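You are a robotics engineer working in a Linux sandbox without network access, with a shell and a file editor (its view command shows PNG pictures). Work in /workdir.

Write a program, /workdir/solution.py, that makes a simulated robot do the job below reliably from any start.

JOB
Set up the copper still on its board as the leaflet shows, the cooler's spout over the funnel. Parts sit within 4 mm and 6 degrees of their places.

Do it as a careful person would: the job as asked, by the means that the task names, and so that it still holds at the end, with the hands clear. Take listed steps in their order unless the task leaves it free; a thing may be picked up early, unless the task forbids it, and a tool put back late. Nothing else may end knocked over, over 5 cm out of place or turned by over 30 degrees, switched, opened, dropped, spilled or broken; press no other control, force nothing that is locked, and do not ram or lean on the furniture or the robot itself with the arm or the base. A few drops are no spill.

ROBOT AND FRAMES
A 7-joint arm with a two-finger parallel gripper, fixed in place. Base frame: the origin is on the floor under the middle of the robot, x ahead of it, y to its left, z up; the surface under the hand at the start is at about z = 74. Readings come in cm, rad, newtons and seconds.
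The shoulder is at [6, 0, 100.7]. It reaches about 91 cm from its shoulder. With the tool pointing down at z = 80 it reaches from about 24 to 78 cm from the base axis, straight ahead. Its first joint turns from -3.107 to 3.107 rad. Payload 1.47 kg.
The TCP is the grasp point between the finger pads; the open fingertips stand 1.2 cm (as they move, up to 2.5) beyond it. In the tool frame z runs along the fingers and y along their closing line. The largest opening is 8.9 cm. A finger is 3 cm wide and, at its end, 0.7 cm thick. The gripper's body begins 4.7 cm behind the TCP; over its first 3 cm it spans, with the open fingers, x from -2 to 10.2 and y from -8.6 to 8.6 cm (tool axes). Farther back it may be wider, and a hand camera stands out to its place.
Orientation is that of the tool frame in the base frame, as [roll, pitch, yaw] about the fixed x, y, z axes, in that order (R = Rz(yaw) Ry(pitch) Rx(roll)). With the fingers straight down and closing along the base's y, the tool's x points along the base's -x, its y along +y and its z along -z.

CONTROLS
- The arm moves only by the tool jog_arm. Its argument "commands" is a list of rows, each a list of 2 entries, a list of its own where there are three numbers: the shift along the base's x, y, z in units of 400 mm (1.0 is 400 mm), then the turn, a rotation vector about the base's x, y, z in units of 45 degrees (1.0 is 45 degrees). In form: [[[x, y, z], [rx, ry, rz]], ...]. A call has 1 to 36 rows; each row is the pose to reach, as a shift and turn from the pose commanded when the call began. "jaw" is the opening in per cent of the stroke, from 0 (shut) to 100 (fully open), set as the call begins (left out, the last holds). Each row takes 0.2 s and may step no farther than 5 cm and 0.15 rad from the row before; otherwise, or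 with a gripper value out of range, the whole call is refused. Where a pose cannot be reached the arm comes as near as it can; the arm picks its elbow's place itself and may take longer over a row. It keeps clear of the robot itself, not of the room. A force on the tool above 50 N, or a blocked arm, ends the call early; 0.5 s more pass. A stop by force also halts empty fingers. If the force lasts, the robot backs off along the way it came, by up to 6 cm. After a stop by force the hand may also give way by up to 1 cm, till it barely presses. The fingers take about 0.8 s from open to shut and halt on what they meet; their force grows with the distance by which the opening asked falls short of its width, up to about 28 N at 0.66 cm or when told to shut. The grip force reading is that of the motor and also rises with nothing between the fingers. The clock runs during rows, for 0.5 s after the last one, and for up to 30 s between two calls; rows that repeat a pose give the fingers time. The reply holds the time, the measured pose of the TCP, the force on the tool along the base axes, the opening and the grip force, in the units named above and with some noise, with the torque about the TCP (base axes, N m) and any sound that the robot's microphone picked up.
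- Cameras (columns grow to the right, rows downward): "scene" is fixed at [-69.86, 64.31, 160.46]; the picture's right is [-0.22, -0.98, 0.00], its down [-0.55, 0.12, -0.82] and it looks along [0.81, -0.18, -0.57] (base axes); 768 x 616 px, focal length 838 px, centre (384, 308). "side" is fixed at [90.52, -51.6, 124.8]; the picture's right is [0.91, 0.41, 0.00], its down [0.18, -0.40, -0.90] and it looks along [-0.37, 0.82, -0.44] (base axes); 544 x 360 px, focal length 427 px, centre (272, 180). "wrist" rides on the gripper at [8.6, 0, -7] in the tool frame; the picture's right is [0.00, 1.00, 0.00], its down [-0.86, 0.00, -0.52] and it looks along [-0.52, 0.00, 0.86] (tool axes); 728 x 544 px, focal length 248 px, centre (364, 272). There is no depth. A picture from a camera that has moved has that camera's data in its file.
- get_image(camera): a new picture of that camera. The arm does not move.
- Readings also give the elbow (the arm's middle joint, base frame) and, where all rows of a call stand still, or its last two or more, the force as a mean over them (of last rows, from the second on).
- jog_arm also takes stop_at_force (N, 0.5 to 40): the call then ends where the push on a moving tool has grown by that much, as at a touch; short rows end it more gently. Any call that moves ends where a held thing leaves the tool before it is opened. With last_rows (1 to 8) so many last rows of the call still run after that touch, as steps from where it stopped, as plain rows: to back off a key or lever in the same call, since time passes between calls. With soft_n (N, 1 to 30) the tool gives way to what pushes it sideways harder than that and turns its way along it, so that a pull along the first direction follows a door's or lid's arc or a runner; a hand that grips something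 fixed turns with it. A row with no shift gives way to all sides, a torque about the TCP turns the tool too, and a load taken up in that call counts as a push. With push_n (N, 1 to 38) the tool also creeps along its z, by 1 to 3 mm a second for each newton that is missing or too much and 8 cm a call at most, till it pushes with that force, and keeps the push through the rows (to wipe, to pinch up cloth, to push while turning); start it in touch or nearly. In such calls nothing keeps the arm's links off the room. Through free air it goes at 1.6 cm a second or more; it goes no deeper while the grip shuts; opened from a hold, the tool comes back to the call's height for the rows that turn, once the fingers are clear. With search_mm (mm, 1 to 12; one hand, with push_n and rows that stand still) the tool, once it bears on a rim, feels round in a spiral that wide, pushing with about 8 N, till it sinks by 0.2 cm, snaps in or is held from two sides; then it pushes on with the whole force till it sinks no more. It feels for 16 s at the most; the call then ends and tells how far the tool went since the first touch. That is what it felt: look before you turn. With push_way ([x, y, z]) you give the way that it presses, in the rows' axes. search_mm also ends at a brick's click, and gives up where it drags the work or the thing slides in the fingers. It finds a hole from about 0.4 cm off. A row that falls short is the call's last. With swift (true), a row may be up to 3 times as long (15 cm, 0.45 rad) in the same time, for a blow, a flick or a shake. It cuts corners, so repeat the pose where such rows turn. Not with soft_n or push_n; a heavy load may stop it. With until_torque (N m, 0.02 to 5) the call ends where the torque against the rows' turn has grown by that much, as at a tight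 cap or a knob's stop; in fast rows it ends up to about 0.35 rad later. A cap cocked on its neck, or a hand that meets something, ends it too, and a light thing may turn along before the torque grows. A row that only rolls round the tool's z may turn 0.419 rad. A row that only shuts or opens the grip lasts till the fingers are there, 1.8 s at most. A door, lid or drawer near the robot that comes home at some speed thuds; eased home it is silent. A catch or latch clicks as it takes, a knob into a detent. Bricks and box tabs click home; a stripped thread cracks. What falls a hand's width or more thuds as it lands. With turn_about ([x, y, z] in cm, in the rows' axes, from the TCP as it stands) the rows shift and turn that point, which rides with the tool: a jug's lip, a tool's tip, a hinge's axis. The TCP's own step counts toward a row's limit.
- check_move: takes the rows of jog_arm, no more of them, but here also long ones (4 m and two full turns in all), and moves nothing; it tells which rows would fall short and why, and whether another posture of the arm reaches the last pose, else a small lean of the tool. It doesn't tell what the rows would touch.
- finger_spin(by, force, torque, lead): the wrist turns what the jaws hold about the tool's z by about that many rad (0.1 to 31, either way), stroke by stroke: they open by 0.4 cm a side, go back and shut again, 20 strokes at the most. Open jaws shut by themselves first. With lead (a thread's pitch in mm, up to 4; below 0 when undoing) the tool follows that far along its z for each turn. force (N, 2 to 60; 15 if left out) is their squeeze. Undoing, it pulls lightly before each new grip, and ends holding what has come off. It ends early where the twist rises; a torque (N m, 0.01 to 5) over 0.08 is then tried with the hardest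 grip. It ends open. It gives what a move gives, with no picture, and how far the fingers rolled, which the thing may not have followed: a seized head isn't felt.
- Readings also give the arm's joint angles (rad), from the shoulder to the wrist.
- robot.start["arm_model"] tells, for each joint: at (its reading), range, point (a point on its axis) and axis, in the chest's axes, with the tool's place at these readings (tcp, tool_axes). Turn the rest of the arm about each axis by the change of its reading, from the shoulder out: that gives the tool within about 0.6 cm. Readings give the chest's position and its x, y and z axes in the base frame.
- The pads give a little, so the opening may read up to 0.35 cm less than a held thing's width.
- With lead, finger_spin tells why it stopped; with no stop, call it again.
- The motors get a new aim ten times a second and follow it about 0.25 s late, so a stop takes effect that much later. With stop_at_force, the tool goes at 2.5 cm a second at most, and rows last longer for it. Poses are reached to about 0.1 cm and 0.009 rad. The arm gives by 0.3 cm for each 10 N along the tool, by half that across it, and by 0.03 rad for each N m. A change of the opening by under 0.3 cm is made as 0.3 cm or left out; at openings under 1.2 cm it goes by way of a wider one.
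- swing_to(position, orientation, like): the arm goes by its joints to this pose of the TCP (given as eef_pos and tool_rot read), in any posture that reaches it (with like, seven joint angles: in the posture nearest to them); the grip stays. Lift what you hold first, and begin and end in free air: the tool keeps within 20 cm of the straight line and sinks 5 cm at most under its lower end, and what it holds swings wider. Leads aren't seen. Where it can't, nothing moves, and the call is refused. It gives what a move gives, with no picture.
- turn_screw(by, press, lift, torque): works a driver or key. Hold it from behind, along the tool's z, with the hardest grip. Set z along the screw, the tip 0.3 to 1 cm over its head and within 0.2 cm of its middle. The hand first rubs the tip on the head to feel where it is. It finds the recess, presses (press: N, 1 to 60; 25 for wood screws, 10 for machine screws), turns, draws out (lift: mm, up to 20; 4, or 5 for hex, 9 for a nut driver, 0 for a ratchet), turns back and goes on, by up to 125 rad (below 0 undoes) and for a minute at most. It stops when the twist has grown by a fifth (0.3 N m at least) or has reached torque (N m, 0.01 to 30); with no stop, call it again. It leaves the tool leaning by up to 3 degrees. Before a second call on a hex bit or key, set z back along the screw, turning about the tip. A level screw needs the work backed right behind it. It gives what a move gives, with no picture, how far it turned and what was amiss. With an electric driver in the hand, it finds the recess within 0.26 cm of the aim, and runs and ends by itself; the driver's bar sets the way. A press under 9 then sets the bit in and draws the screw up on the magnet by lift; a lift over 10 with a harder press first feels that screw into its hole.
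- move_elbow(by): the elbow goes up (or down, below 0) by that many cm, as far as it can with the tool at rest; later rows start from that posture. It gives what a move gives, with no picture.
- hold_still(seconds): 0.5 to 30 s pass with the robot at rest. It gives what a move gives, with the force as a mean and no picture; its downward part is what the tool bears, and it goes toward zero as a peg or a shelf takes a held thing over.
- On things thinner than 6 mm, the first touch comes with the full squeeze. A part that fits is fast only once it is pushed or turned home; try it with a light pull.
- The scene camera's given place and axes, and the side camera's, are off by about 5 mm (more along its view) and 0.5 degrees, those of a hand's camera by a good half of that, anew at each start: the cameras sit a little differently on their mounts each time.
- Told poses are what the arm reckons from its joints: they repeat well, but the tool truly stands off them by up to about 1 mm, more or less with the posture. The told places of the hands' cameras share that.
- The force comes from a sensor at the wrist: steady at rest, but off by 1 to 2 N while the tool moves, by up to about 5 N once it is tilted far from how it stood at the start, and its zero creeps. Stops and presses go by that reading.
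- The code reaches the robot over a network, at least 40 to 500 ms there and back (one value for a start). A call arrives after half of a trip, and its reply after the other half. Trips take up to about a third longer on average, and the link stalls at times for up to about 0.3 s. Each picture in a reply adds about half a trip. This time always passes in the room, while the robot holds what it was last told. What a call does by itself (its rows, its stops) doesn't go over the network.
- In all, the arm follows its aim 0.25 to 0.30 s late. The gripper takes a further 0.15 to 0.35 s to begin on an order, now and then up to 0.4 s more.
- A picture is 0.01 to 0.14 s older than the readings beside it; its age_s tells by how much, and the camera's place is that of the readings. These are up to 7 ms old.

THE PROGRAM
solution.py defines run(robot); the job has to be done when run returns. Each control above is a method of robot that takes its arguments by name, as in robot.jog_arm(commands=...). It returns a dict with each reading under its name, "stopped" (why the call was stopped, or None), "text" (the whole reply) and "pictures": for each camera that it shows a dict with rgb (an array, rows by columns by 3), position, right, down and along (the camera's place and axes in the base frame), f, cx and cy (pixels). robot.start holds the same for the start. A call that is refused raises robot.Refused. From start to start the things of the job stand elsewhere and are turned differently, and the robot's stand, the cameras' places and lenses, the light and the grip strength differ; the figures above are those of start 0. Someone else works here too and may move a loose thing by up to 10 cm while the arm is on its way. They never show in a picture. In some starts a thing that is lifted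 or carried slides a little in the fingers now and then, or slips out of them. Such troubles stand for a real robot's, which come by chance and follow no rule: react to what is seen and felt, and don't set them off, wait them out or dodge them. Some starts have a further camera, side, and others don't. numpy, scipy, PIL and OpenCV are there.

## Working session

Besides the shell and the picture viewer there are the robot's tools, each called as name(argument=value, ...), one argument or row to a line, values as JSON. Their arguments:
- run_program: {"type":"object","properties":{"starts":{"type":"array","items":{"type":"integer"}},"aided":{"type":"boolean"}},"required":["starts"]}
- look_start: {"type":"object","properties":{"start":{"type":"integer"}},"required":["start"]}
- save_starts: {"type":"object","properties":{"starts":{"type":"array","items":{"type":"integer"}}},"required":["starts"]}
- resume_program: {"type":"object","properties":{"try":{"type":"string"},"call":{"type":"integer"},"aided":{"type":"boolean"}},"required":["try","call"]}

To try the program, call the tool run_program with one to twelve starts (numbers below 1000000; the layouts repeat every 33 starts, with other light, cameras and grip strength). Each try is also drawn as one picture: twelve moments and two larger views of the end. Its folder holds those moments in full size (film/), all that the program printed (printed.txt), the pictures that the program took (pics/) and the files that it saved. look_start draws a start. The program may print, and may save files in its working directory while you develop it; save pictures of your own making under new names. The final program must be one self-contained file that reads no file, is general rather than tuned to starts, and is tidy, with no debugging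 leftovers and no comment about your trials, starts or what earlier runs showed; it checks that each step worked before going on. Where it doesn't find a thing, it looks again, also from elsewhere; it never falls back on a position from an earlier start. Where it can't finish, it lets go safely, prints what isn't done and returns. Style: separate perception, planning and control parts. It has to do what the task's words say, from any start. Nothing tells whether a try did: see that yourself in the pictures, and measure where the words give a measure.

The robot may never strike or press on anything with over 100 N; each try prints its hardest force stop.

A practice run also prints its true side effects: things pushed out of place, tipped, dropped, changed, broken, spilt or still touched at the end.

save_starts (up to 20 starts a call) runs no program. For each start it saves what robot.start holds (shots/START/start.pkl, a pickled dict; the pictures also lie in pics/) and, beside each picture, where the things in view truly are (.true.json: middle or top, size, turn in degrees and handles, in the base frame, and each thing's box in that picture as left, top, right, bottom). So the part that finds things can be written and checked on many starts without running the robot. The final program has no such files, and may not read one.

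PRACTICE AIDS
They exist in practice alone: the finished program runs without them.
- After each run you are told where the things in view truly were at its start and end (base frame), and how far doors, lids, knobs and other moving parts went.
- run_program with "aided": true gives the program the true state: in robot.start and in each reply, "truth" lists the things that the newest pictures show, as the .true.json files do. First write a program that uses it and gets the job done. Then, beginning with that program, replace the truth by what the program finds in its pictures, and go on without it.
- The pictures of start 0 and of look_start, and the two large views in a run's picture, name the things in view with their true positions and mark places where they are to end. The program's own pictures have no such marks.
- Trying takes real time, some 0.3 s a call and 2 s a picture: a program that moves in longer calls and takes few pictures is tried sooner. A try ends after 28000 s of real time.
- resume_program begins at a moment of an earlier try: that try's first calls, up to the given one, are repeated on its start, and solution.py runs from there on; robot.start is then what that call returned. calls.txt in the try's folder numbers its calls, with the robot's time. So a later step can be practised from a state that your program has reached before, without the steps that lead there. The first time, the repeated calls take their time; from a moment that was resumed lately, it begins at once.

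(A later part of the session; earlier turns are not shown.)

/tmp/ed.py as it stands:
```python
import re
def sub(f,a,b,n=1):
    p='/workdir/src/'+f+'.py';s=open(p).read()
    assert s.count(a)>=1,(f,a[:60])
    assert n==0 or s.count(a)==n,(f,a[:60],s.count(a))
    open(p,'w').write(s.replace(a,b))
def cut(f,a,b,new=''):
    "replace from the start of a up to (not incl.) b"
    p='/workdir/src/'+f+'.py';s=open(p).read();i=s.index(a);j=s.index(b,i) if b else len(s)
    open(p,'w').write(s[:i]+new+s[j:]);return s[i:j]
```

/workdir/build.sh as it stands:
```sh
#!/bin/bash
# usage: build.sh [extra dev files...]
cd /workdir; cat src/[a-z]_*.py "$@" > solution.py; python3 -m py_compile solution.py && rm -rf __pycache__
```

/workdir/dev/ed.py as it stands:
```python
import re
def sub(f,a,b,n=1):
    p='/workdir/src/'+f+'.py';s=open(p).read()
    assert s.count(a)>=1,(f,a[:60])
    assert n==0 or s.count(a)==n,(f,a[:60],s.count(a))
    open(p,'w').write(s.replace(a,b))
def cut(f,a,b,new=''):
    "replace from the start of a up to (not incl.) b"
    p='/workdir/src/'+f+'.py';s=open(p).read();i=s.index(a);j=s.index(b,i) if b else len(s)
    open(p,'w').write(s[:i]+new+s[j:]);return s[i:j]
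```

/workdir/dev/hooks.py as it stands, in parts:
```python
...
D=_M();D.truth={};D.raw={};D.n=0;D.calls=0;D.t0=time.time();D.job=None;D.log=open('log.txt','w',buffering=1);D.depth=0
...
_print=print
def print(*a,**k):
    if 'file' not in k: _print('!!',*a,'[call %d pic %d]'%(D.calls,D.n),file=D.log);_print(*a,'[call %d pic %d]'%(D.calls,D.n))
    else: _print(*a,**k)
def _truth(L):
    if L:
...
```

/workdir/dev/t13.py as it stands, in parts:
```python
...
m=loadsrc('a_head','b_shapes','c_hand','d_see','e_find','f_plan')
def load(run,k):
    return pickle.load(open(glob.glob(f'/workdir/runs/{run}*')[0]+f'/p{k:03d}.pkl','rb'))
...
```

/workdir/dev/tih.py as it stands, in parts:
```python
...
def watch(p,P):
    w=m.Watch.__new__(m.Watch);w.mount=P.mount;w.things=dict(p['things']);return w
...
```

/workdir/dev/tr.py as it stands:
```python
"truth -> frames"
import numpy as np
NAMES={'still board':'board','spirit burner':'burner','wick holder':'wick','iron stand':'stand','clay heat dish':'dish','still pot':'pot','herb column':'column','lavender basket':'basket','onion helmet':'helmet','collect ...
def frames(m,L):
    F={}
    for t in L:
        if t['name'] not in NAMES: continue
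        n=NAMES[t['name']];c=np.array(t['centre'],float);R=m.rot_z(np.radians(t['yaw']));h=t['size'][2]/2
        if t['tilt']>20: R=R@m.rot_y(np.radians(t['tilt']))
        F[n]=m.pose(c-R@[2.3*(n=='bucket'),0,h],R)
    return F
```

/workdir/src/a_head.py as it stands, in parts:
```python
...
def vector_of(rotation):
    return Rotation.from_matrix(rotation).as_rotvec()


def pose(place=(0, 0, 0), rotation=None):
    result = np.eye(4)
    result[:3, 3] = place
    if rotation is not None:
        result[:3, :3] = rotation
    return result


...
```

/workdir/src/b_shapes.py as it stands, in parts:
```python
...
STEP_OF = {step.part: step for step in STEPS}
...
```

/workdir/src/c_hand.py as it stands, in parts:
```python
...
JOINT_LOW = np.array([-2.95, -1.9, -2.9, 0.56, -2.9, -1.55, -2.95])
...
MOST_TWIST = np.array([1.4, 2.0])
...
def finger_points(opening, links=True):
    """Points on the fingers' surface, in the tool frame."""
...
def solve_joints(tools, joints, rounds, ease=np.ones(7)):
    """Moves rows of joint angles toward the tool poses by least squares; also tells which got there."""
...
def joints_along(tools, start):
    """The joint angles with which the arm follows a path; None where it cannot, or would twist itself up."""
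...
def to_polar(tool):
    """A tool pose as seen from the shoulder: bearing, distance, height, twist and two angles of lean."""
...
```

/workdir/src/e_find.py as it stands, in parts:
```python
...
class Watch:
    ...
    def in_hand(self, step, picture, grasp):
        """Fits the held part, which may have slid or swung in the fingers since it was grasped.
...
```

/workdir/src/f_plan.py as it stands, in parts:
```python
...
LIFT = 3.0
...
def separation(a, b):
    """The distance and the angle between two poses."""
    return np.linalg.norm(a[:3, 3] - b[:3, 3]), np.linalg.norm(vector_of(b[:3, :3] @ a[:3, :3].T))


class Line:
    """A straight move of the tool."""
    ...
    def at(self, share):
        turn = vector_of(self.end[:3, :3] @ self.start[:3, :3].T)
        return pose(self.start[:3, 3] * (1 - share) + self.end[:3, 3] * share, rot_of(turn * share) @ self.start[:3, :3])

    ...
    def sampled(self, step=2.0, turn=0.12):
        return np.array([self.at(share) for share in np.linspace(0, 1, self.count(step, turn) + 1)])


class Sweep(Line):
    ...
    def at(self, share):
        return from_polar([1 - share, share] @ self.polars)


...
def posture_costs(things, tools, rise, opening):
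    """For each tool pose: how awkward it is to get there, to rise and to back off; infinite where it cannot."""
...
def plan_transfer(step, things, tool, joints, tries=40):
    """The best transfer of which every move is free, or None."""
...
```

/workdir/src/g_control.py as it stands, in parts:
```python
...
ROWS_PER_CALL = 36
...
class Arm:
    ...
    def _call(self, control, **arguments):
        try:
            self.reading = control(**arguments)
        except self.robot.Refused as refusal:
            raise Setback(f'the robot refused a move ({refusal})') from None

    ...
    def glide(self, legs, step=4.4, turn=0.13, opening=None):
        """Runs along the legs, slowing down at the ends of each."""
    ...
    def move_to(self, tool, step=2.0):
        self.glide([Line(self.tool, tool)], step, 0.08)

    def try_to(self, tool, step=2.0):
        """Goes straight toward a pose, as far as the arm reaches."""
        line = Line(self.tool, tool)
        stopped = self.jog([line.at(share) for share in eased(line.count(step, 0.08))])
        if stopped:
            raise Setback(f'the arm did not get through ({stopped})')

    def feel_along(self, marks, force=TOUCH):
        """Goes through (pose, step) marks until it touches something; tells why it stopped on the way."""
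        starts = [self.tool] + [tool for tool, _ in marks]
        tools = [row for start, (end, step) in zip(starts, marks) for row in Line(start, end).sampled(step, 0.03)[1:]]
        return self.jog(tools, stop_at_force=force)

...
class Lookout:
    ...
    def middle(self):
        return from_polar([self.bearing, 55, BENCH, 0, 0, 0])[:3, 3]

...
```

```bash
cd /workdir; for p in dish bucket stand pipe; do grep -h -m1 "in_hand $p" runs/02[1-6]*/log.txt | cut -c1-140; done; grep -c "stretched" runs/02*/log.txt
```

```text
  in_hand dish sc 0.88 sup 0.88 n 385 moved [ 0.01 -0.04 -0.27] 3.8deg err [0.04 0.01 0.12] lean 3.6/4
  in_hand dish sc 0.87 sup 0.87 n 365 moved [ 0.16  0.   -0.6 ] 6.4deg err [ 0.11  0.01 -0.03] lean 6.1/6
  in_hand dish sc 0.85 sup 0.85 n 381 moved [-0.   -0.12 -0.66] 6.2deg err [ 0.14  0.16 -0.13] lean 5.9/6
  in_hand dish sc 0.64 sup 0.64 n 361 moved [ 0.02 -0.02 -0.52] 5.1deg err [-0.14  0.08 -0.06] lean 5.0/5
  in_hand dish sc 0.84 sup 0.84 n 365 moved [ 0.01 -0.1  -0.91] 7.7deg err [-0.07 -0.05 -0.01] lean 7.6/8
  in_hand dish sc 0.92 sup 0.92 n 370 moved [ 0.15 -0.05 -0.41] 4.2deg err [ 0.06 -0.08 -0.03] lean 4.6/4
  in_hand dish sc 0.80 sup 0.80 n 356 moved [-0.09 -0.1  -0.47] 5.6deg err [-0.03 -0.02 -0.03] lean 5.7/6
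  in_hand dish sc 0.77 sup 0.77 n 357 moved [-0.01 -0.1  -0.69] 7.0deg err [ 0.01  0.06 -0.04] lean 7.1/7
  in_hand dish sc 0.80 sup 0.80 n 355 moved [ 0.05 -0.14 -0.89] 7.7deg err [ 0.07 -0.07  0.06] lean 7.7/8
  in_hand dish sc 0.88 sup 0.88 n 361 moved [ 0.2   0.01 -0.62] 7.1deg err [0.01 0.01 0.06] lean 6.7/7
  in_hand dish sc 0.81 sup 0.81 n 349 moved [-0.03 -0.16 -0.69] 7.5deg err [0.11 0.01 0.09] lean 7.7/8
  in_hand dish sc 0.90 sup 0.90 n 374 moved [ 0.03 -0.04 -0.28] 3.0deg err [-0.02  0.05 -0.03] lean 2.9/3
  in_hand bucket sc 0.90 sup 0.90 n 284 moved [0.14 0.07 0.03] 1.0deg err [0.04 0.12 0.05] lean 0.4/0 dyaw -1.3
  in_hand bucket sc 0.88 sup 0.88 n 278 moved [-0.16  0.05 -0.09] 1.4deg err [ 0.05 -0.06  0.04] lean 1.2/1 dyaw -0.5
  in_hand bucket sc 0.81 sup 0.81 n 288 moved [-0.14 -0.   -0.13] 1.6deg err [0.24 0.1  0.04] lean 1.0/1 dyaw -1.8
  in_hand bucket sc 0.90 sup 0.90 n 229 moved [-0.22 -0.03 -0.03] 1.1deg err [-0.06 -0.01  0.01] lean 1.2/1 dyaw -1.5
  in_hand bucket sc 0.96 sup 0.96 n 227 moved [-0.22  0.04 -0.09] 1.1deg err [-0.02  0.01 -0.08] lean 0.7/1 dyaw -0.2
  in_hand bucket sc 0.87 sup 0.87 n 285 moved [-0.12 -0.22 -0.13] 1.1deg err [ 0.06 -0.05  0.07] lean 0.9/1 dyaw -0.4
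  in_hand bucket sc 0.99 sup 0.99 n 233 moved [-0.13 -0.25 -0.09] 1.0deg err [-0.05 -0.18 -0.02] lean 0.9/1 dyaw -3.5
  in_hand bucket sc 0.92 sup 0.92 n 280 moved [-0.15  0.11 -0.02] 1.0deg err [-0.12  0.04 -0.  ] lean 1.0/1 dyaw -0.6
  in_hand bucket sc 0.83 sup 0.83 n 275 moved [ 0.13  0.19 -0.04] 1.2deg err [-0.   -0.08  0.03] lean 0.9/1 dyaw -0.8
  in_hand bucket sc 0.89 sup 0.89 n 254 moved [-0.11  0.08 -0.07] 0.8deg err [-0.01  0.13 -0.07] lean 0.7/1 dyaw -0.9
  in_hand stand sc 0.85 sup 0.85 n 896 moved [-0.1   0.05 -0.05] 1.1deg err [-0.03  0.06  0.08] lean 0.5/0 dyaw 0.2
  in_hand stand sc 0.78 sup 0.78 n 887 moved [ 0.05  0.04 -0.03] 0.2deg err [ 0.05 -0.02  0.04] lean 0.1/0 dyaw 0.2
  in_hand stand sc 0.85 sup 0.85 n 872 moved [ 0.05 -0.06  0.03] 0.8deg err [ 0.12  0.06 -0.08] lean 0.4/1 dyaw 0.2
  in_hand stand sc 0.85 sup 0.85 n 786 moved [ 0.09 -0.06 -0.05] 0.9deg err [ 0.01  0.   -0.04] lean 0.1/0 dyaw 0.9
  in_hand stand sc 0.82 sup 0.82 n 869 moved [-0.1   0.02  0.05] 1.4deg err [-0.15 -0.07 -0.11] lean 0.1/0 dyaw 0.7
  in_hand stand sc 0.85 sup 0.85 n 682 moved [-0.07  0.18 -0.11] 1.6deg err [ 0.04 -0.08 -0.02] lean 1.0/1 dyaw 0.1
  in_hand stand sc 0.77 sup 0.77 n 850 moved [-0.01 -0.19 -0.19] 1.9deg err [-0.05 -0.02  0.05] lean 2.0/2 dyaw -0.1
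  in_hand stand sc 0.79 sup 0.79 n 808 moved [ 0.01 -0.05 -0.03] 0.7deg err [ 0.02 -0.06 -0.01] lean 0.1/0 dyaw 0.7
  in_hand stand sc 0.76 sup 0.76 n 840 moved [ 0.03  0.02 -0.03] 0.2deg err [0.08 0.01 0.02] lean 0.2/0 dyaw 0.2
  in_hand stand sc 0.86 sup 0.86 n 863 moved [-0.04  0.03 -0.  ] 0.2deg err [-0.09 -0.07 -0.  ] lean 0.2/0 dyaw 0.4
  in_hand stand sc 0.77 sup 0.77 n 874 moved [ 0.05 -0.03 -0.01] 0.4deg err [0.04 0.   0.03] lean 0.4/0 dyaw 0.4
  in_hand stand sc 0.82 sup 0.82 n 812 moved [ 0.04  0.02 -0.04] 1.4deg err [-0.08  0.05 -0.02] lean 0.1/0 dyaw 0.4
  in_hand pipe sc 0.45 sup 0.45 n 108 moved [ 0.79  0.14 -1.08] 2.0deg err [ 0.97  0.37 -0.99] lean 2.0/1 dyaw 0.6
  in_hand pipe sc 0.70 sup 0.70 n 92 moved [-0.05 -0.22  0.01] 1.6deg err [-0.05 -0.04  0.01] lean 1.6/1 dyaw -0.2
  in_hand pipe sc 0.54 sup 0.54 n 102 moved [ 0.04 -0.04 -0.  ] 0.8deg err [0.24 0.09 0.1 ] lean 0.5/1 dyaw -0.1
  in_hand pipe sc 0.73 sup 0.73 n 102 moved [-0.04 -0.05  0.  ] 0.4deg err [-0.05 -0.03  0.02] lean 0.5/0 dyaw 0.2
  in_hand pipe sc 0.72 sup 0.72 n 104 moved [0.08 0.06 0.02] 0.6deg err [0.15 0.02 0.01] lean 0.1/1 dyaw -1.0
  in_hand pipe sc 0.72 sup 0.72 n 102 moved [0.06 0.03 0.02] 0.6deg err [ 0.02 -0.   -0.01] lean 0.5/0 dyaw 0.3
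  in_hand pipe sc 0.54 sup 0.54 n 54 moved [ 0.12 -0.09  0.1 ] 0.5deg err [ 0.07 -0.13  0.42] lean 96.7/95 dyaw 0.6
  in_hand pipe sc 0.75 sup 0.75 n 92 moved [-0.1  -0.08  0.04] 0.7deg err [-0.11 -0.    0.13] lean 0.7/0 dyaw 0.4
  in_hand pipe sc 0.69 sup 0.69 n 95 moved [-0.16 -0.02  0.05] 1.3deg err [ 0.11 -0.04  0.05] lean 1.6/1 dyaw 0.4
  in_hand pipe sc 0.77 sup 0.77 n 95 moved [-0.13  0.01  0.07] 1.0deg err [-0.05  0.01  0.06] lean 0.7/0 dyaw 0.1
runs/020_start112/log.txt:0
runs/020_start113/log.txt:0
runs/021_start150/log.txt:0
runs/021_start157/log.txt:0
runs/021_start164/log.txt:0
runs/021_start169/log.txt:0
runs/023_start168/log.txt:0
runs/023_start177/log.txt:3
runs/023_start189/log.txt:0
runs/023_start191/log.txt:0
runs/023_start195/log.txt:0
runs/023_start202/log.txt:0
runs/024_start157/log.txt:0
runs/025_start157/log.txt:0
runs/026_start222/log.txt:1
runs/026_start223/log.txt:0
runs/026_start224/log.txt:0
runs/026_start233/log.txt:0
```

```bash
cd /workdir; cat dev/resume.py; grep -n "stretched" -B3 -A4 runs/023_start177/log.txt | cut -c1-230; grep -n "joints_along\|posture_costs\|try_to" src/*.py
```

```text
# needs RESUME=(run,pic) defined before; optional STOP_AFTER, SEARCH
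_run0=run
def run(robot):
    R=_glob.glob('/workdir/runs/%s*'%RESUME[0])[0];p=pickle.load(open(R+'/p%03d.pkl'%RESUME[1],'rb'));s0=pickle.load(open(R+'/start.pkl','rb'))
    robot.start['pictures']=s0['pictures'];_truth(s0.get('truth'))
    D.job=j=Job(_Robot(robot));w=j.watch;w.mount.nominal=p['nominal'];w.mount.error=p['mount'];w.things=dict(p['things']);w.certainty=dict.fromkeys(w.things,1.0)
    w.bench=p['bench'];w.field=p.get('field',p['bench']);j.unchecked=[];j.lookout.bearing=heading(w.things['board'][:3,3]-SHOULDER)
    w.forget(*globals().get('FORGET',()))
    if 'STOP_AFTER' in globals():
        f=j._next_step;j._next_step=lambda:(lambda s:s if s and STEPS.index(s)<=STEPS.index(STEP_OF[STOP_AFTER]) else None)(f());j._inspect=lambda:None
    if 'SEARCH' in globals(): j.lookout.search(np.array(SEARCH))
    j.run();print('real %ds'%(time.time()-D.t0))
import glob as _glob
91-  touch short 0.50 [-0.04  0.01  0.5 ]
92-!! jam burner 0.50 [call 62 pic 22]
93-  call 63 jog_arm {'jaw': 83.3} -> [34.81 55.25 79.45] F [ 0.  -0.2  0.4] open 7.44 0.1  q [ 1.33  1.2  -0.08  0.73 -0.46  1.66 -0.44]
94:  call 64 jog_arm {} -> [33.69 56.52 81.53] F [ 0.2  0.5 -0.1] open 7.44 0.0  q [ 1.34  1.37 -0.1   0.37 -0.44  1.84 -0.5 ] out of reach, approached as far as the arm can: row 4 (row 4: the arm is stretched; short by 1.4 cm and
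95- [pic 22 call 65 513s]
96-  at_seat burner sc 0.59 sup 0.50 n 115 moved [1.02 0.73 0.31] 14.3deg err [ 0.25 -1.71  0.01] lean 103.8/132
97-  at_seat burner sc 0.59 sup 0.50 n 115 moved [1.02 0.73 0.31] 14.3deg err [ 0.25 -1.71  0.01] lean 103.8/132
98-  PLACED burner misfit 3.17 [-20.93  -5.65   1.22] TRUE [-19.67  -6.89   2.11] 132
99-!! misfit burner 3.17 [call 65 pic 23]
100:  call 66 jog_arm {'stop_at_force': 8.0} -> [32.8  54.62 95.83] F [0.3 0.5 0.5] open 7.44 0.1  out of reach, approached as far as the arm can: row 30 (row 30: the arm is stretched; short by 0.6 cm and 0.0 rad)
101:  call 67 jog_arm {'stop_at_force': 8.0} -> [32.7  54.54 96.71] F [0.1 0.3 0.3] open 7.44 0.0  out of reach, approached as far as the arm can: row 1 (row 1: the arm is stretched; short by 3.0 cm and 0.0 rad)
102-!! Setback: the robot refused a move (row 1 steps farther than a row can; nothing moved). [call 68 pic 23]
103-  call 69 swing_to {} -> [32.67 54.52 96.69] F [0.1 0.2 0.3] open 7.44 0.1  q [ 1.41  1.15 -0.38  0.36 -0.26  2.03 -0.67]
104-  call 70 swing_to {} -> [32.7  54.51 96.71] F [0.4 0.6 0.7] open 7.44 0.1  q [ 1.42  1.13 -0.37  0.41 -0.27  2.01 -0.66]
105- [pic 23 call 72 931s]
src/c_hand.py:120:def joints_along(tools, start):
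src/f_plan.py:91:    track = joints_along(tools, joints)
src/f_plan.py:126:        track = joints_along(tools, joints)
src/f_plan.py:194:def posture_costs(things, tools, rise, opening):
src/f_plan.py:256:            costs = np.tile(posture_costs(others, tools[0], height, grip.width), (len(grasps), 1))
src/f_plan.py:443:        costs = posture_costs(things, goals @ grasp, LIFT, step.grip.width) + crowding_costs(things, goals @ grasp, step.grip)
src/g_control.py:89:    def try_to(self, tool, step=2.0):
src/g_control.py:395:        arm.try_to(backed_off(arm.tool, STAND_OFF), 1.6)
```

```bash
cd /workdir; cat > /tmp/e2.py <<'EOF'
import sys;sys.path.insert(0,'/workdir/dev')
from ed import sub,cut
sub('c_hand','''    """The joint angles with which the arm follows a path; None where it cannot, or would twist itself up."""
    track = [np.asarray(start, float)[None]]
    limits = np.maximum(MOST_TWIST, np.abs(track[0][0, [2, 4]]) + 0.1)
    for tool in tools:
        joints, reached = solve_joints(tool[None], track[-1], 12)
''','''    """The joint angles with which the arm follows a path from its first pose; None where it cannot, or would twist itself up."""
    track = [np.asarray(start, float)[None]]
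    limits = np.maximum(MOST_TWIST, np.abs(track[0][0, [2, 4]]) + 0.1)
    for tool in tools[1:]:
        bent = np.where(np.arange(7) == 3, np.maximum(track[-1], JOINT_LOW), track[-1])
        joints, reached = solve_joints(tool[None], bent, 12)
''')
sub('c_hand','    return np.vstack(track[1:])\n','    return np.vstack(track)\n')
sub('f_plan','''def route_options(''','''def within_reach(start, end, joints):
    """The last pose on a straight move to which the arm can follow it."""
    marks = (Line(start, end).at(share) for share in np.linspace(1, 0.1, 10))
    return next((mark for mark in marks if joints_along(Line(start, mark).sampled(), joints) is not None), start)


def route_options(''')
sub('f_plan','def posture_costs(things, tools, rise, opening):','def posture_costs(things, tools, rise, grip):')
sub('f_plan','''            + 2.0 * np.maximum(0, 0.85 - joints[:, 3]) + ''','''            + 2.0 * np.maximum(0, 0.85 + 3 * grip.sag - joints[:, 3]) + ''')
sub('f_plan','finger_points(opening)[-60:]','finger_points(grip.width)[-60:]')
sub('f_plan','posture_costs(others, tools[0], height, grip.width)','posture_costs(others, tools[0], height, grip)')
sub('f_plan','posture_costs(things, goals @ grasp, LIFT, step.grip.width)','posture_costs(things, goals @ grasp, LIFT, step.grip)')
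sub('b_shapes','''    band may lie up to `offset` from the pads' middle. In a `pinch` the fingers hold a wall. With
    `deeper`, they go on by up to that much, until they touch.
''','''    band may lie up to `offset` from the pads' middle. In a `pinch` the fingers hold a wall, from which
    the part may `sag`. With `deeper`, they go on by up to that much, until they touch.
''')
sub('b_shapes','''    pinch: bool = False
''','''    pinch: bool = False
    sag: float = 0.0
''')
sub('b_shapes','-0.47, deeper=0.5)','-0.47, sag=0.13, deeper=0.5)')
cut('g_control','''        for done in range(0, len(tools), ROWS_PER_CALL):''','''    def glide(''','''        for done in range(0, len(tools), ROWS_PER_CALL):
            now, marks = self.tool, tools[done:done + ROWS_PER_CALL]
            rows = [[((mark[:3, 3] - now[:3, 3]) / 40).tolist(), (vector_of(mark[:3, :3] @ now[:3, :3].T) / (np.pi / 4)).tolist()]
                    for mark in marks]
            self._call(self.robot.jog_arm, commands=rows, **options)
            if self.reading['stopped'] or separation(self.tool, marks[-1])[0] > 1.0:
                return self.reading['stopped'] or 'out of reach'
        return None

''')
sub('g_control','''            if stopped or (tools and separation(self.tool, tools[-1])[0] > 1.0):
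''','''            if stopped:
''')
cut('g_control','''    def try_to(self''','''    def feel_along(''','''    def move_toward(self, tool, step=2.0):
        """Goes straight toward a pose, as far as the arm reaches."""
        self.move_to(within_reach(self.tool, tool, self.joints), step)

''')
sub('g_control','arm.try_to(','arm.move_toward(')
sub('g_control','''            sighting = watch.in_hand(step, picture, self.grasp)
            if sighting.support < 0.33:
''','''            sighting = watch.in_hand(step, picture, self.grasp)
            if sighting.support < support - 0.12:
                sighting = watch.in_hand(step, picture, transfer.grasp)
            support = sighting.support
            if support < 0.33:
''')
sub('g_control','''        step = transfer.step
        for _ in range(3):
''','''        step, support = transfer.step, 0.0
        for _ in range(3):
''')
EOF
python3 /tmp/e2.py; cd dev; OMP_NUM_THREADS=1 python3 - <<'EOF'
from t17 import *
p=load('026_start222',27);W=p['things'];tool=m.pose(p['tcp'],p['R']);q=p['q']
t=time.time();tr=m.plan_transfer(m.STEP_OF['pot'],W,tool,q);print(time.time()-t,tr and [m.to_polar(l.end) for l in tr.route])
p=load('026_start222',22);W=p['things'];tool=m.pose(p['tcp'],p['R']);q=p['q']
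tr=m.plan_transfer(m.STEP_OF['dish'],W,tool,q);print(m.to_polar(tr.pick),m.to_polar(tr.place))
EOF
cd ..; echo "RESUME=('026_start222',27);QUICK=2;STOP_AFTER='pot'" > dev/cfg.py;  ./build.sh dev/hooks.py dev/cfg.py dev/extra.py dev/resume.py; tail -5 runs/026_start222/calls.txt | cut -c1-150
```

```text
0.3270585536956787 [array([-0.14, 56.  , 91.  ,  0.91,  0.61, -0.  ]), array([ 0.45, 33.23, 91.  ,  0.07, -0.  ,  0.  ]), array([ 0.45, 33.23, 90.3 ,  0.07, -0.  ,  0.  ])]
[ 0.49 57.07 77.5   0.29  0.47  0.  ] [-0.13 55.36 86.28  0.63  0.47  0.  ]
90 269.9 s jog_arm
91 271.2 s jog_arm
92 272.9 s jog_arm
93 273.0 s get_image
94 303.2 s get_image
```

resume_program(
  try="026_start222",
  call=93,
  aided=true,
)

```text
start 222: the program ran to its end; ended at 302 s after 12 calls; force stops 0; side effects: none; picture: runs/027_start222/film.png
truly, at the start (base frame, cm): still board middle [57.3, -14.2, 75.1], turned -92.0 degrees; spirit burner middle [41.8, 1.8, 76.1], turned -67.0 degrees; wick holder middle [32.3, -0.3, 75.7], turned -73.0 degrees; iron stand middle [71.1, 16.6, 77.9], turned -142.0 degrees; clay heat dish middle [51.6, 31.5, 75.0], turned -177.0 degrees; still pot middle [35.8, 14.6, 78.2], turned -71.0 degrees; herb column middle [43.5, -11.3, 76.9], turned 53.0 degrees; lavender basket middle [31.7, -40.6, 77.0], turned -65.0 degrees; onion helmet middle [31.6, -29.9, 77.7], turned 104.0 degrees; collecting flask middle [42.9, -24.5, 76.8], turned -15.0 degrees; enamel funnel middle [32.8, -19.7, 75.4], turned -138.0 degrees; cooler pedestal middle [62.3, -43.9, 78.6], turned -49.0 degrees; cooler bucket middle [45.4, -43.9, 78.3], turned -158.0 degrees; cooling coil middle [39.7, -64.5, 79.8], turned 70.0 degrees; swan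 neck pipe middle [47.2, -56.0, 80.1], turned 180.0 degrees; dial thermometer middle [50.0, 10.6, 75.7], turned 108.0 degrees
truly, at the end (base frame, cm): still board middle [57.3, -14.2, 75.1], turned -92.0 degrees; spirit burner middle [57.8, -1.8, 77.7], turned -69.0 degrees; wick holder middle [57.8, -1.8, 80.1], turned -165.0 degrees; iron stand middle [57.7, -1.7, 79.5], turned 178.0 degrees; clay heat dish middle [57.7, -1.8, 83.8], turned 167.0 degrees; still pot middle [57.8, -1.8, 88.0], turned -103.0 degrees; herb column middle [43.5, -11.3, 76.9], turned 53.0 degrees; lavender basket middle [31.7, -40.6, 77.0], turned -65.0 degrees; onion helmet middle [31.6, -29.9, 77.7], turned 104.0 degrees; collecting flask middle [42.9, -24.5, 76.8], turned -15.0 degrees; enamel funnel middle [32.8, -19.7, 75.4], turned -138.0 degrees; cooler pedestal middle [62.3, -43.9, 78.6], turned -49.0 degrees; cooler bucket middle [45.4, -43.9, 78.3], turned -158.0 degrees; cooling coil middle [39.7, -64.5, 79.8], turned 70.0 degrees; swan neck pipe middle [47.2, -56.0, 80.1], turned 180.0 degrees; dial thermometer middle [50.0, 10.6, 75.7], turned 108.0 degrees
Not done: column, basket, helmet, flask, funnel, pedestal, bucket, coil, pipe, thermometer. [call 12 pic 3]
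real 345s [call 12 pic 3]
```

```bash
cd /workdir; cat > /tmp/e3.py <<'EOF'
import sys;sys.path.insert(0,'/workdir/dev')
from ed import sub,cut
sub('g_control','''def eased(count):''','''MISHAPS = (Setback, ArithmeticError, LookupError, ValueError, cv2.error)


def eased(count):''')
sub('g_control','''            except Setback as setback:
                print(f'Setback: {setback}.')
                trouble = self.arm.tool[:3, 3] if setback.place is None else setback.place
''','''            except MISHAPS as setback:
                print(f'Setback: {setback}.')
                trouble = self.arm.tool[:3, 3] if getattr(setback, 'place', None) is None else setback.place
''')
sub('g_control','''            except Setback as setback:
                print(f'While taking''','''            except MISHAPS as setback:
                print(f'While taking''')
EOF
python3 /tmp/e3.py; python3 - <<'EOF'
p='/workdir/dev/hooks.py';s=open(p).read()
s=s.replace("def print(*a,**k):\n","def print(*a,**k):\n    e=sys.exc_info()[1]\n    if e is not None and not isinstance(e,(Setback,SystemExit)) and 'file' not in k: import traceback;_print('EXC',traceback.format_exc()[-700:]);traceback.print_exc(file=D.log)\n")
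open(p,'w').write(s)
EOF
./build.sh; wc -l solution.py
```

```text
2535 solution.py
```

run_program(
  starts=[207,225,234,210,255,263],
)

```text
start 207: the program ran to its end; ended at 543 s after 208 calls; force stops 0; side effects: none; picture: runs/028_start207/film.png
truly, at the start (base frame, cm): still board middle [64.6, 33.2, 75.1], turned -51.0 degrees; spirit burner middle [43.0, 30.8, 76.1], turned -68.0 degrees; wick holder middle [27.2, 26.9, 75.7], turned 86.0 degrees; iron stand middle [47.7, 56.2, 77.9], turned -132.0 degrees; clay heat dish middle [19.0, 52.5, 75.0], turned 151.0 degrees; still pot middle [31.9, 38.1, 78.2], turned -6.0 degrees; herb column middle [50.7, 24.2, 76.9], turned -124.0 degrees; lavender basket middle [60.7, 14.8, 77.0], turned -46.0 degrees; onion helmet middle [66.0, 8.5, 77.7], turned -49.0 degrees; collecting flask middle [63.7, -4.1, 76.8], turned -29.0 degrees; enamel funnel middle [47.2, 13.2, 76.3], turned -45.0 degrees; cooler pedestal middle [89.7, -20.7, 78.6], turned -172.0 degrees; cooler bucket middle [77.4, -0.8, 78.3], turned -37.0 degrees; cooling coil middle [69.4, -11.5, 79.8], turned -66.0 degrees; swan neck pipe middle [87.2, -6.2, 80.1], turned -135.0 degrees; dial thermometer middle [55.1, 4.3, 75.7], turned -63.0 degrees
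truly, at the end (base frame, cm): still board middle [64.6, 33.2, 75.1], turned -51.0 degrees; spirit burner middle [56.8, 42.9, 77.7], turned -74.0 degrees; wick holder middle [56.9, 42.9, 80.1], turned 95.0 degrees; iron stand middle [56.7, 43.0, 79.5], turned -141.0 degrees; clay heat dish middle [56.7, 43.0, 83.8], turned 56.0 degrees; still pot middle [56.7, 42.9, 88.0], turned -27.0 degrees; herb column middle [56.7, 42.9, 93.9], turned -115.0 degrees; lavender basket middle [56.8, 43.0, 95.6], turned -22.0 degrees; onion helmet middle [56.8, 42.9, 99.3], turned -25.0 degrees; collecting flask middle [74.6, 21.1, 78.4], turned -5.0 degrees; enamel funnel middle [74.7, 21.1, 81.6], turned -37.0 degrees; cooler pedestal middle [69.1, 27.8, 80.2], turned -133.0 degrees; cooler bucket middle [70.6, 25.9, 88.5], turned -51.0 degrees; cooling coil middle [69.1, 27.7, 91.1], turned -27.0 degrees; swan neck pipe middle [63.0, 35.4, 101.4], turned -51.0 degrees; dial thermometer middle [56.8, 42.9, 106.5], turned 21.0 degrees
The still is set up.

start 225: the program ran to its end; ended at 632 s after 248 calls; force stops 0; side effects: none; picture: runs/028_start225/film.png
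truly, at the start (base frame, cm): still board middle [53.4, 33.6, 75.1], turned -45.0 degrees; spirit burner middle [40.8, 27.1, 76.1], turned 48.0 degrees; wick holder middle [25.8, 29.8, 75.7], turned 5.0 degrees; iron stand middle [31.7, 68.1, 77.9], turned -141.0 degrees; clay heat dish middle [11.0, 62.3, 75.0], turned -69.0 degrees; still pot middle [17.9, 40.5, 78.2], turned -56.0 degrees; herb column middle [30.2, 53.1, 76.9], turned 153.0 degrees; lavender basket middle [46.2, 21.9, 77.0], turned -38.0 degrees; onion helmet middle [51.9, 12.1, 77.7], turned 53.0 degrees; collecting flask middle [50.3, 1.0, 76.8], turned 21.0 degrees; enamel funnel middle [41.1, 13.4, 75.4], turned 6.0 degrees; cooler pedestal middle [79.2, 19.6, 78.6], turned -84.0 degrees; cooler bucket middle [70.1, 7.8, 78.3], turned -56.0 degrees; cooling coil middle [60.4, -3.0, 79.8], turned 108.0 degrees; swan neck pipe middle [76.5, -2.7, 80.1], turned -135.0 degrees; dial thermometer middle [32.5, 17.0, 75.7], turned 149.0 degrees
truly, at the end (base frame, cm): still board middle [53.4, 33.6, 75.1], turned -45.0 degrees; spirit burner middle [44.7, 42.5, 77.7], turned 108.0 degrees; wick holder middle [44.6, 42.6, 80.1], turned -5.0 degrees; iron stand middle [44.5, 42.4, 79.5], turned -135.0 degrees; clay heat dish middle [44.5, 42.4, 83.8], turned -84.0 degrees; still pot middle [44.6, 42.4, 88.0], turned -86.0 degrees; herb column middle [44.6, 42.4, 93.9], turned 138.0 degrees; lavender basket middle [44.6, 42.4, 95.6], turned -24.0 degrees; onion helmet middle [44.7, 42.4, 99.3], turned 83.0 degrees; collecting flask middle [64.6, 22.5, 78.4], turned 22.0 degrees; enamel funnel middle [64.6, 22.5, 81.6], turned 36.0 degrees; cooler pedestal middle [58.4, 28.6, 80.2], turned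 -84.0 degrees; cooler bucket middle [60.0, 27.0, 88.5], turned -45.0 degrees; cooling coil middle [58.4, 28.6, 91.1], turned 137.0 degrees; swan neck pipe middle [51.6, 35.5, 101.4], turned -45.0 degrees; dial thermometer middle [44.7, 42.3, 106.5], turned 104.0 degrees
Setback: the fingers missed the wick.
The still is set up.

start 234: the program ran to its end; ended at 567 s after 221 calls; force stops 0; side effects: none; picture: runs/028_start234/film.png
truly, at the start (base frame, cm): still board middle [67.6, 27.7, 75.1], turned -42.0 degrees; spirit burner middle [48.3, 27.0, 76.1], turned -46.0 degrees; wick holder middle [66.5, -7.8, 75.7], turned 79.0 degrees; iron stand middle [46.2, 51.7, 77.9], turned 136.0 degrees; clay heat dish middle [26.8, 46.8, 75.0], turned 105.0 degrees; still pot middle [34.9, 30.6, 78.2], turned -45.0 degrees; herb column middle [53.7, 18.2, 76.9], turned -31.0 degrees; lavender basket middle [59.2, 12.0, 77.0], turned -46.0 degrees; onion helmet middle [65.9, 5.9, 77.7], turned 157.0 degrees; collecting flask middle [56.2, 1.9, 76.8], turned 40.0 degrees; enamel funnel middle [44.9, 10.3, 75.9], turned -17.0 degrees; cooler pedestal middle [93.0, 10.5, 78.6], turned 135.0 degrees; cooler bucket middle [82.1, -0.2, 78.3], turned -26.0 degrees; cooling coil middle [76.4, -12.7, 79.8], turned 53.0 degrees; swan neck pipe middle [90.7, -9.7, 80.1], turned -135.0 degrees; dial thermometer middle [40.4, 41.7, 75.7], turned -105.0 degrees
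truly, at the end (base frame, cm): still board middle [67.6, 27.7, 75.1], turned -42.0 degrees; spirit burner middle [58.4, 36.0, 77.7], turned -42.0 degrees; wick holder middle [58.4, 36.0, 80.1], turned 112.0 degrees; iron stand middle [58.2, 35.9, 79.5], turned 138.0 degrees; clay heat dish middle [58.3, 36.0, 83.8], turned 4.0 degrees; still pot middle [58.3, 36.1, 88.0], turned -56.0 degrees; herb column middle [58.4, 36.0, 93.9], turned -12.0 degrees; lavender basket middle [58.3, 36.0, 95.6], turned -27.0 degrees; onion helmet middle [58.4, 36.1, 99.3], turned -169.0 degrees; collecting flask middle [79.3, 17.2, 78.4], turned 58.0 degrees; enamel funnel middle [79.3, 17.2, 81.6], turned -49.0 degrees; cooler pedestal middle [72.8, 23.1, 80.2], turned 154.0 degrees; cooler bucket middle [74.5, 21.6, 88.5], turned -42.0 degrees; cooling coil middle [72.9, 23.2, 91.1], turned 86.0 degrees; swan neck pipe middle [65.7, 29.6, 101.4], turned -42.0 degrees; dial thermometer middle [58.4, 36.1, 106.5], turned -116.0 degrees
Setback: the burner is not where it was.
The still is set up.

start 210: the program ran to its end; ended at 718 s after 271 calls; force stops 0; side effects: none; picture: runs/028_start210/film.png
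truly, at the start (base frame, cm): still board middle [64.0, 37.1, 75.1], turned -45.0 degrees; spirit burner middle [42.7, 39.7, 76.1], turned -45.0 degrees; wick holder middle [44.5, 30.5, 75.1], turned 135.0 degrees; iron stand middle [49.6, 68.3, 77.9], turned -136.0 degrees; clay heat dish middle [20.8, 56.9, 75.0], turned 51.0 degrees; still pot middle [27.8, 40.5, 78.2], turned -139.0 degrees; herb column middle [47.9, 34.3, 76.9], turned 46.0 degrees; lavender basket middle [55.3, 26.6, 77.0], turned -70.0 degrees; onion helmet middle [64.4, 16.5, 77.7], turned -42.0 degrees; collecting flask middle [56.8, 9.7, 76.8], turned -120.0 degrees; enamel funnel middle [48.1, 14.6, 75.9], turned 43.0 degrees; cooler pedestal middle [89.6, 21.0, 78.6], turned 55.0 degrees; cooler bucket middle [78.0, 8.7, 78.3], turned -30.0 degrees; cooling coil middle [69.0, -0.7, 79.8], turned 58.0 degrees; swan neck pipe middle [87.2, 0.9, 80.1], turned -135.0 degrees; dial thermometer middle [46.5, 56.1, 75.7], turned -42.0 degrees
truly, at the end (base frame, cm): still board middle [64.0, 37.1, 75.1], turned -45.0 degrees; spirit burner middle [55.2, 46.0, 77.7], turned -136.0 degrees; wick holder middle [55.2, 46.0, 80.1], turned 30.0 degrees; iron stand middle [55.2, 46.0, 79.5], turned -135.0 degrees; clay heat dish middle [55.2, 46.0, 83.8], turned -11.0 degrees; still pot middle [55.2, 46.0, 88.0], turned -123.0 degrees; herb column middle [55.3, 46.0, 93.9], turned 91.0 degrees; lavender basket middle [55.3, 46.0, 95.6], turned -55.0 degrees; onion helmet middle [55.3, 46.0, 99.3], turned -7.0 degrees; collecting flask middle [75.1, 26.1, 78.4], turned -120.0 degrees; enamel funnel middle [75.2, 26.1, 81.6], turned -32.0 degrees; cooler pedestal middle [69.0, 32.2, 80.2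], turned 68.0 degrees; cooler bucket middle [70.5, 30.5, 88.5], turned -49.0 degrees; cooling coil middle [69.0, 32.3, 91.1], turned 88.0 degrees; swan neck pipe middle [62.2, 39.2, 101.4], turned -45.0 degrees; dial thermometer middle [55.2, 46.1, 106.5], turned -56.0 degrees
Setback: the arm did not get through (stopped in row 4: the held thing left the tool; the commanded pose is now the measured one).
Setback: the arm did not get through (stopped in row 5: the held thing left the tool; the commanded pose is now the measured one).
The still is set up.

start 255: the program ran to its end; ended at 1304 s after 440 calls; force stops 0; side effects: none; picture: runs/028_start255/film.png
truly, at the start (base frame, cm): still board middle [57.3, -14.2, 75.1], turned -92.0 degrees; spirit burner middle [41.8, 1.8, 76.1], turned -67.0 degrees; wick holder middle [32.3, -0.3, 75.7], turned -73.0 degrees; iron stand middle [71.1, 16.6, 77.9], turned -142.0 degrees; clay heat dish middle [51.6, 31.5, 75.0], turned -177.0 degrees; still pot middle [35.8, 14.6, 78.2], turned -71.0 degrees; herb column middle [43.5, -11.3, 76.9], turned 53.0 degrees; lavender basket middle [31.7, -40.6, 77.0], turned -65.0 degrees; onion helmet middle [31.6, -29.9, 77.7], turned 104.0 degrees; collecting flask middle [42.9, -24.5, 76.8], turned -15.0 degrees; enamel funnel middle [32.8, -19.7, 75.4], turned -138.0 degrees; cooler pedestal middle [62.3, -43.9, 78.6], turned -49.0 degrees; cooler bucket middle [45.4, -43.9, 78.3], turned -158.0 degrees; cooling coil middle [39.7, -64.5, 79.8], turned 70.0 degrees; swan neck pipe middle [47.2, -56.0, 80.1], turned 180.0 degrees; dial thermometer middle [50.0, 10.6, 75.7], turned 108.0 degrees
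truly, at the end (base frame, cm): still board middle [57.3, -14.2, 75.1], turned -92.0 degrees; spirit burner middle [57.8, -1.8, 77.7], turned -69.0 degrees; wick holder middle [57.8, -1.7, 80.1], turned -165.0 degrees; iron stand middle [57.7, -1.8, 79.5], turned 178.0 degrees; clay heat dish middle [57.6, -1.7, 83.8], turned 166.0 degrees; still pot middle [57.7, -1.7, 88.0], turned -103.0 degrees; herb column middle [57.7, -1.7, 93.9], turned 67.0 degrees; lavender basket middle [57.7, -1.7, 95.6], turned -7.0 degrees; onion helmet middle [57.8, -1.7, 99.3], turned 147.0 degrees; collecting flask middle [57.0, -29.9, 78.4], turned 118.0 degrees; enamel funnel middle [57.0, -29.9, 81.6], turned -54.0 degrees; cooler pedestal middle [57.1, -21.3, 80.2], turned 50.0 degrees; cooler bucket middle [57.0, -23.6, 88.5], turned -91.0 degrees; cooling coil middle [57.1, -21.2, 91.1], turned 114.0 degrees; swan neck pipe middle [57.5, -11.5, 101.4], turned -92.0 degrees; dial thermometer middle [57.8, -1.8, 106.5], turned 32.0 degrees
Setback: the flask did not stay where it was put.
Setback: the flask is not where it was.
Setback: the flask is not where it was.
Setback: the flask is not where it was.
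Setback: the fingers missed the flask.
Setback: the arm did not get through (stopped in row 7: the held thing left the tool; the commanded pose is now the measured one).
The still is set up.

start 263: the program ran to its end; ended at 618 s after 258 calls; force stops 0; side effects: none; picture: runs/028_start263/film.png
truly, at the start (base frame, cm): still board middle [63.3, -34.8, 75.1], turned 88.0 degrees; spirit burner middle [35.9, -13.0, 76.1], turned -44.0 degrees; wick holder middle [48.5, -9.9, 75.7], turned 21.0 degrees; iron stand middle [63.7, 5.0, 77.9], turned -50.0 degrees; clay heat dish middle [39.4, 15.6, 75.0], turned -95.0 degrees; still pot middle [37.5, -1.7, 78.2], turned -89.0 degrees; herb column middle [37.8, -24.4, 76.9], turned -63.0 degrees; lavender basket middle [50.0, -30.9, 77.0], turned 139.0 degrees; onion helmet middle [31.6, -38.9, 77.7], turned -54.0 degrees; collecting flask middle [33.0, -51.2, 76.8], turned -102.0 degrees; enamel funnel middle [46.7, -42.9, 75.9], turned -75.0 degrees; cooler pedestal middle [65.7, -64.4, 78.6], turned 126.0 degrees; cooler bucket middle [45.4, -58.9, 78.3], turned -86.0 degrees; cooling coil middle [33.8, -60.6, 79.8], turned -176.0 degrees; swan neck pipe middle [47.2, -71.0, 80.1], turned 180.0 degrees; dial thermometer middle [49.3, -20.6, 75.7], turned 87.0 degrees
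truly, at the end (base frame, cm): still board middle [63.3, -34.8, 75.1], turned 88.0 degrees; spirit burner middle [63.0, -47.4, 77.7], turned -136.0 degrees; wick holder middle [63.0, -47.4, 80.1], turned -56.0 degrees; iron stand middle [63.0, -47.3, 79.5], turned -2.0 degrees; clay heat dish middle [62.9, -47.3, 83.8], turned 82.0 degrees; still pot middle [62.9, -47.3, 88.0], turned -136.0 degrees; herb column middle [62.9, -47.3, 93.9], turned -65.0 degrees; lavender basket middle [62.8, -47.3, 95.6], turned 123.0 degrees; onion helmet middle [62.9, -47.4, 99.3], turned -40.0 degrees; collecting flask middle [63.7, -19.1, 78.4], turned -74.0 degrees; enamel funnel middle [63.8, -19.1, 81.6], turned -32.0 degrees; cooler pedestal middle [63.6, -27.8, 80.2], turned 139.0 degrees; cooler bucket middle [63.6, -25.5, 88.5], turned 88.0 degrees; cooling coil middle [63.6, -27.8, 91.1], turned -148.0 degrees; swan neck pipe middle [63.3, -37.6, 101.4], turned 88.0 degrees; dial thermometer middle [62.9, -47.4, 106.5], turned 101.0 degrees
The still is set up.
```

```bash
cd /workdir; cp solution.py dev/solution_safe1.py; ls runs/028_start255 runs/028_start255/film; ls runs/028_start255/pics | wc -l; head -3 runs/028_start255/calls.txt; ls runs/028_start255/pics | head -5; cat runs/028_start255/pics/$(ls runs/028_start255/pics | grep json | sed -n 5p)
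```

```text
runs/028_start255:
calls.txt
film
film.png
pics
printed.txt
solution.py

runs/028_start255/film:
00_0s.png
01_29s.png
02_104s.png
03_142s.png
04_197s.png
05_257s.png
06_359s.png
07_493s.png
08_619s.png
09_809s.png
10_1125s.png
11_1304s.png
258
1 1.4 s jog_arm
2 4.9 s swing_to
3 8.0 s jog_arm
000_scene.json
000_scene.png
000_side.json
000_side.png
000_wrist.json
{"position": [64.95, -14.61, 114.43], "right": [-0.2382, -0.9712, 0.0017], "down": [-0.9712, 0.2382, -0.0057], "along": [0.0052, -0.0031, -1.0], "f": 247.9, "cx": 364.0, "cy": 272.0, "age_s": 0.034}
```

View /workdir/runs/028_start255/film.png

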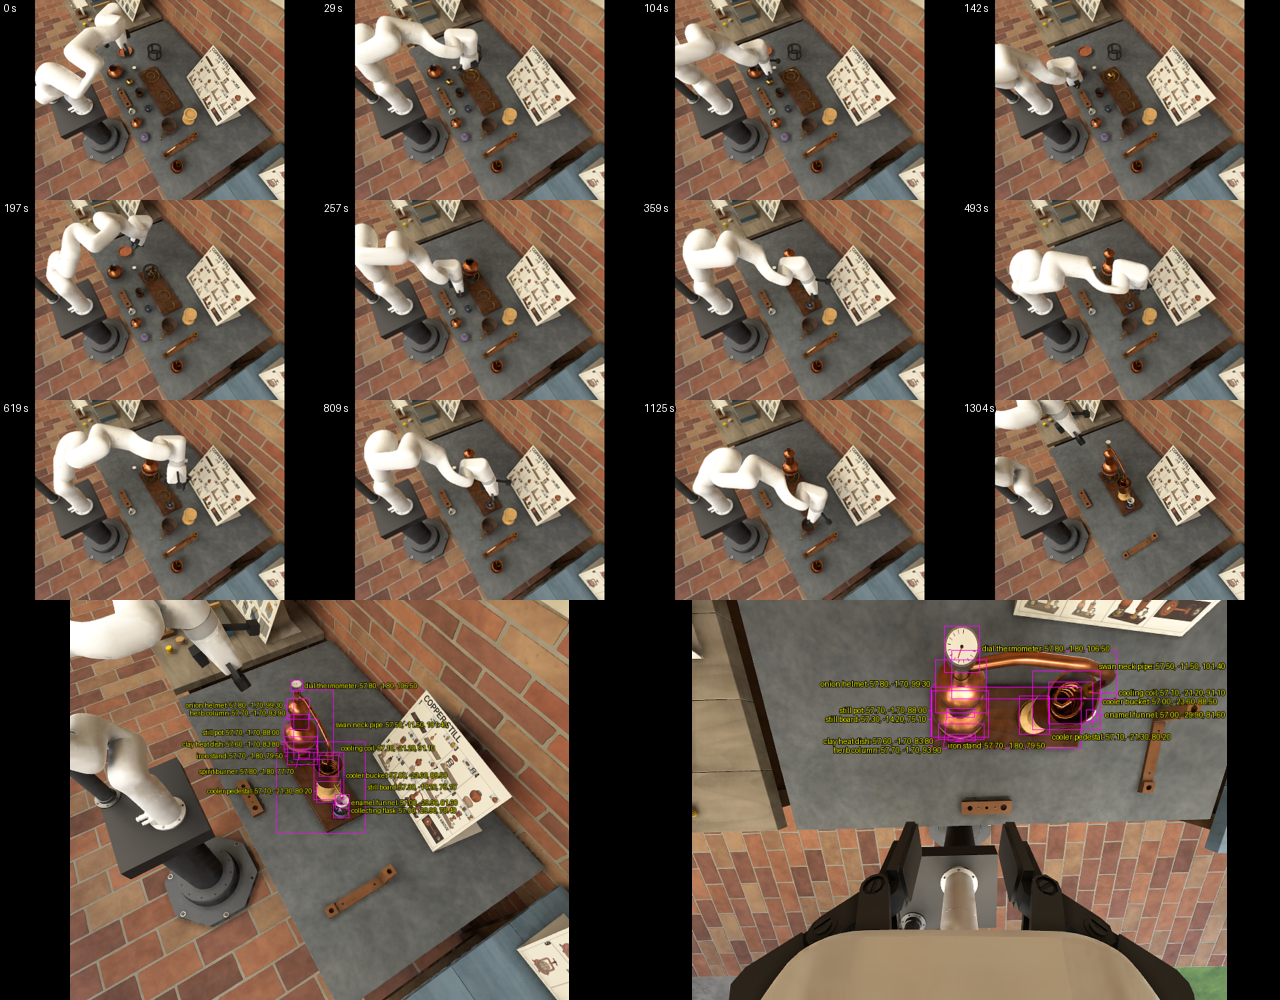

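```bash
cd /workdir; python3 - <<'EOF'
import json,glob
calls=[l.split() for l in open('runs/028_start255/calls.txt')]
g=[c for c in calls if c[3]=='get_image']
fs=sorted(glob.glob('runs/028_start255/pics/*_wrist.json'))[1:]
for i,(f,c) in enumerate(zip(fs,g)):
    j=json.load(open(f))
    if 330<float(c[1])<1130: print(f.split('/')[-1][:3],c[0],c[1],[round(x) for x in j['position']],end=' | ')
EOF
```

```text
153 127 332.0 [66, -2, 118] | 155 129 336.5 [50, -29, 95] | 161 134 348.3 [64, -35, 92] | 165 138 355.8 [64, -35, 96] | 168 140 359.2 [64, -34, 103] | 170 142 362.8 [62, -27, 103] | 172 144 368.8 [56, -36, 103] | 176 148 377.3 [64, -34, 107] | 179 150 380.9 [62, -26, 107] | 183 154 389.1 [56, -36, 107] | 188 158 424.9 [64, -34, 103] | 190 160 428.6 [62, -27, 103] | 194 164 436.8 [56, -36, 103] | 199 168 482.5 [49, -25, 95] | 204 173 489.4 [63, -34, 108] | 207 175 493.0 [62, -27, 107] | 211 179 501.2 [56, -36, 107] | 215 183 513.3 [63, -34, 103] | 217 185 516.9 [62, -26, 103] | 222 189 525.1 [56, -36, 103] | 227 193 569.1 [48, -25, 95] | 232 198 575.9 [63, -34, 107] | 234 200 579.7 [62, -26, 107] | 239 204 587.9 [56, -36, 107] | 244 208 623.6 [63, -34, 103] | 246 210 627.2 [62, -27, 103] | 250 214 635.8 [56, -36, 102] | 255 218 684.7 [48, -25, 95] | 260 223 701.4 [48, -25, 95] | 263 225 705.3 [63, -33, 108] | 265 227 709.0 [61, -26, 107] | 267 229 715.0 [55, -36, 108] | 270 231 748.2 [45, -47, 114] | 273 234 752.1 [64, -16, 114] | 275 236 756.2 [63, 19, 114] | 277 238 759.0 [43, 15, 112] | 279 240 761.4 [46, -11, 111] | 281 242 764.1 [35, -38, 111] | 283 244 767.3 [48, -20, 105] | 285 246 774.7 [52, -5, 108] | 288 248 809.2 [64, -34, 101] | 290 250 812.8 [62, -26, 101] | 292 252 818.9 [57, -36, 102] | 297 256 862.0 [54, -29, 96] | 302 261 878.1 [48, -35, 83] | 307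 266 886.6 [51, -35, 87] | 309 268 891.7 [39, -40, 101] | 311 270 895.5 [40, -32, 101] | 313 272 901.5 [31, -40, 101] | 316 274 908.4 [16, -37, 86] | 322 280 923.3 [42, -39, 107] | 324 282 926.9 [43, -31, 107] | 326 284 932.9 [34, -39, 107] | 330 288 946.6 [42, -39, 101] | 332 290 950.2 [42, -32, 101] | 334 292 956.2 [34, -39, 101] | 339 296 967.4 [53, -28, 87] | 344 301 981.4 [53, -28, 96] | 348 305 988.6 [47, -24, 96] | 354 311 1003.2 [32, -33, 89] | 360 316 1016.8 [56, -30, 98] | 364 320 1024.5 [51, -27, 99] | 370 326 1034.0 [66, -48, 98] | 380 336 1050.5 [62, -44, 109] | 382 338 1052.5 [66, -36, 109] | 384 340 1055.2 [56, -49, 109] | 387 342 1066.9 [69, -38, 106] | 389 344 1068.9 [73, -29, 107] | 391 346 1071.5 [63, -45, 107] | 393 348 1086.4 [67, -33, 93] | 398 353 1101.1 [47, -24, 81] | 402 357 1108.3 [40, -25, 81] | 406 361 1120.3 [56, -49, 97] | 
```

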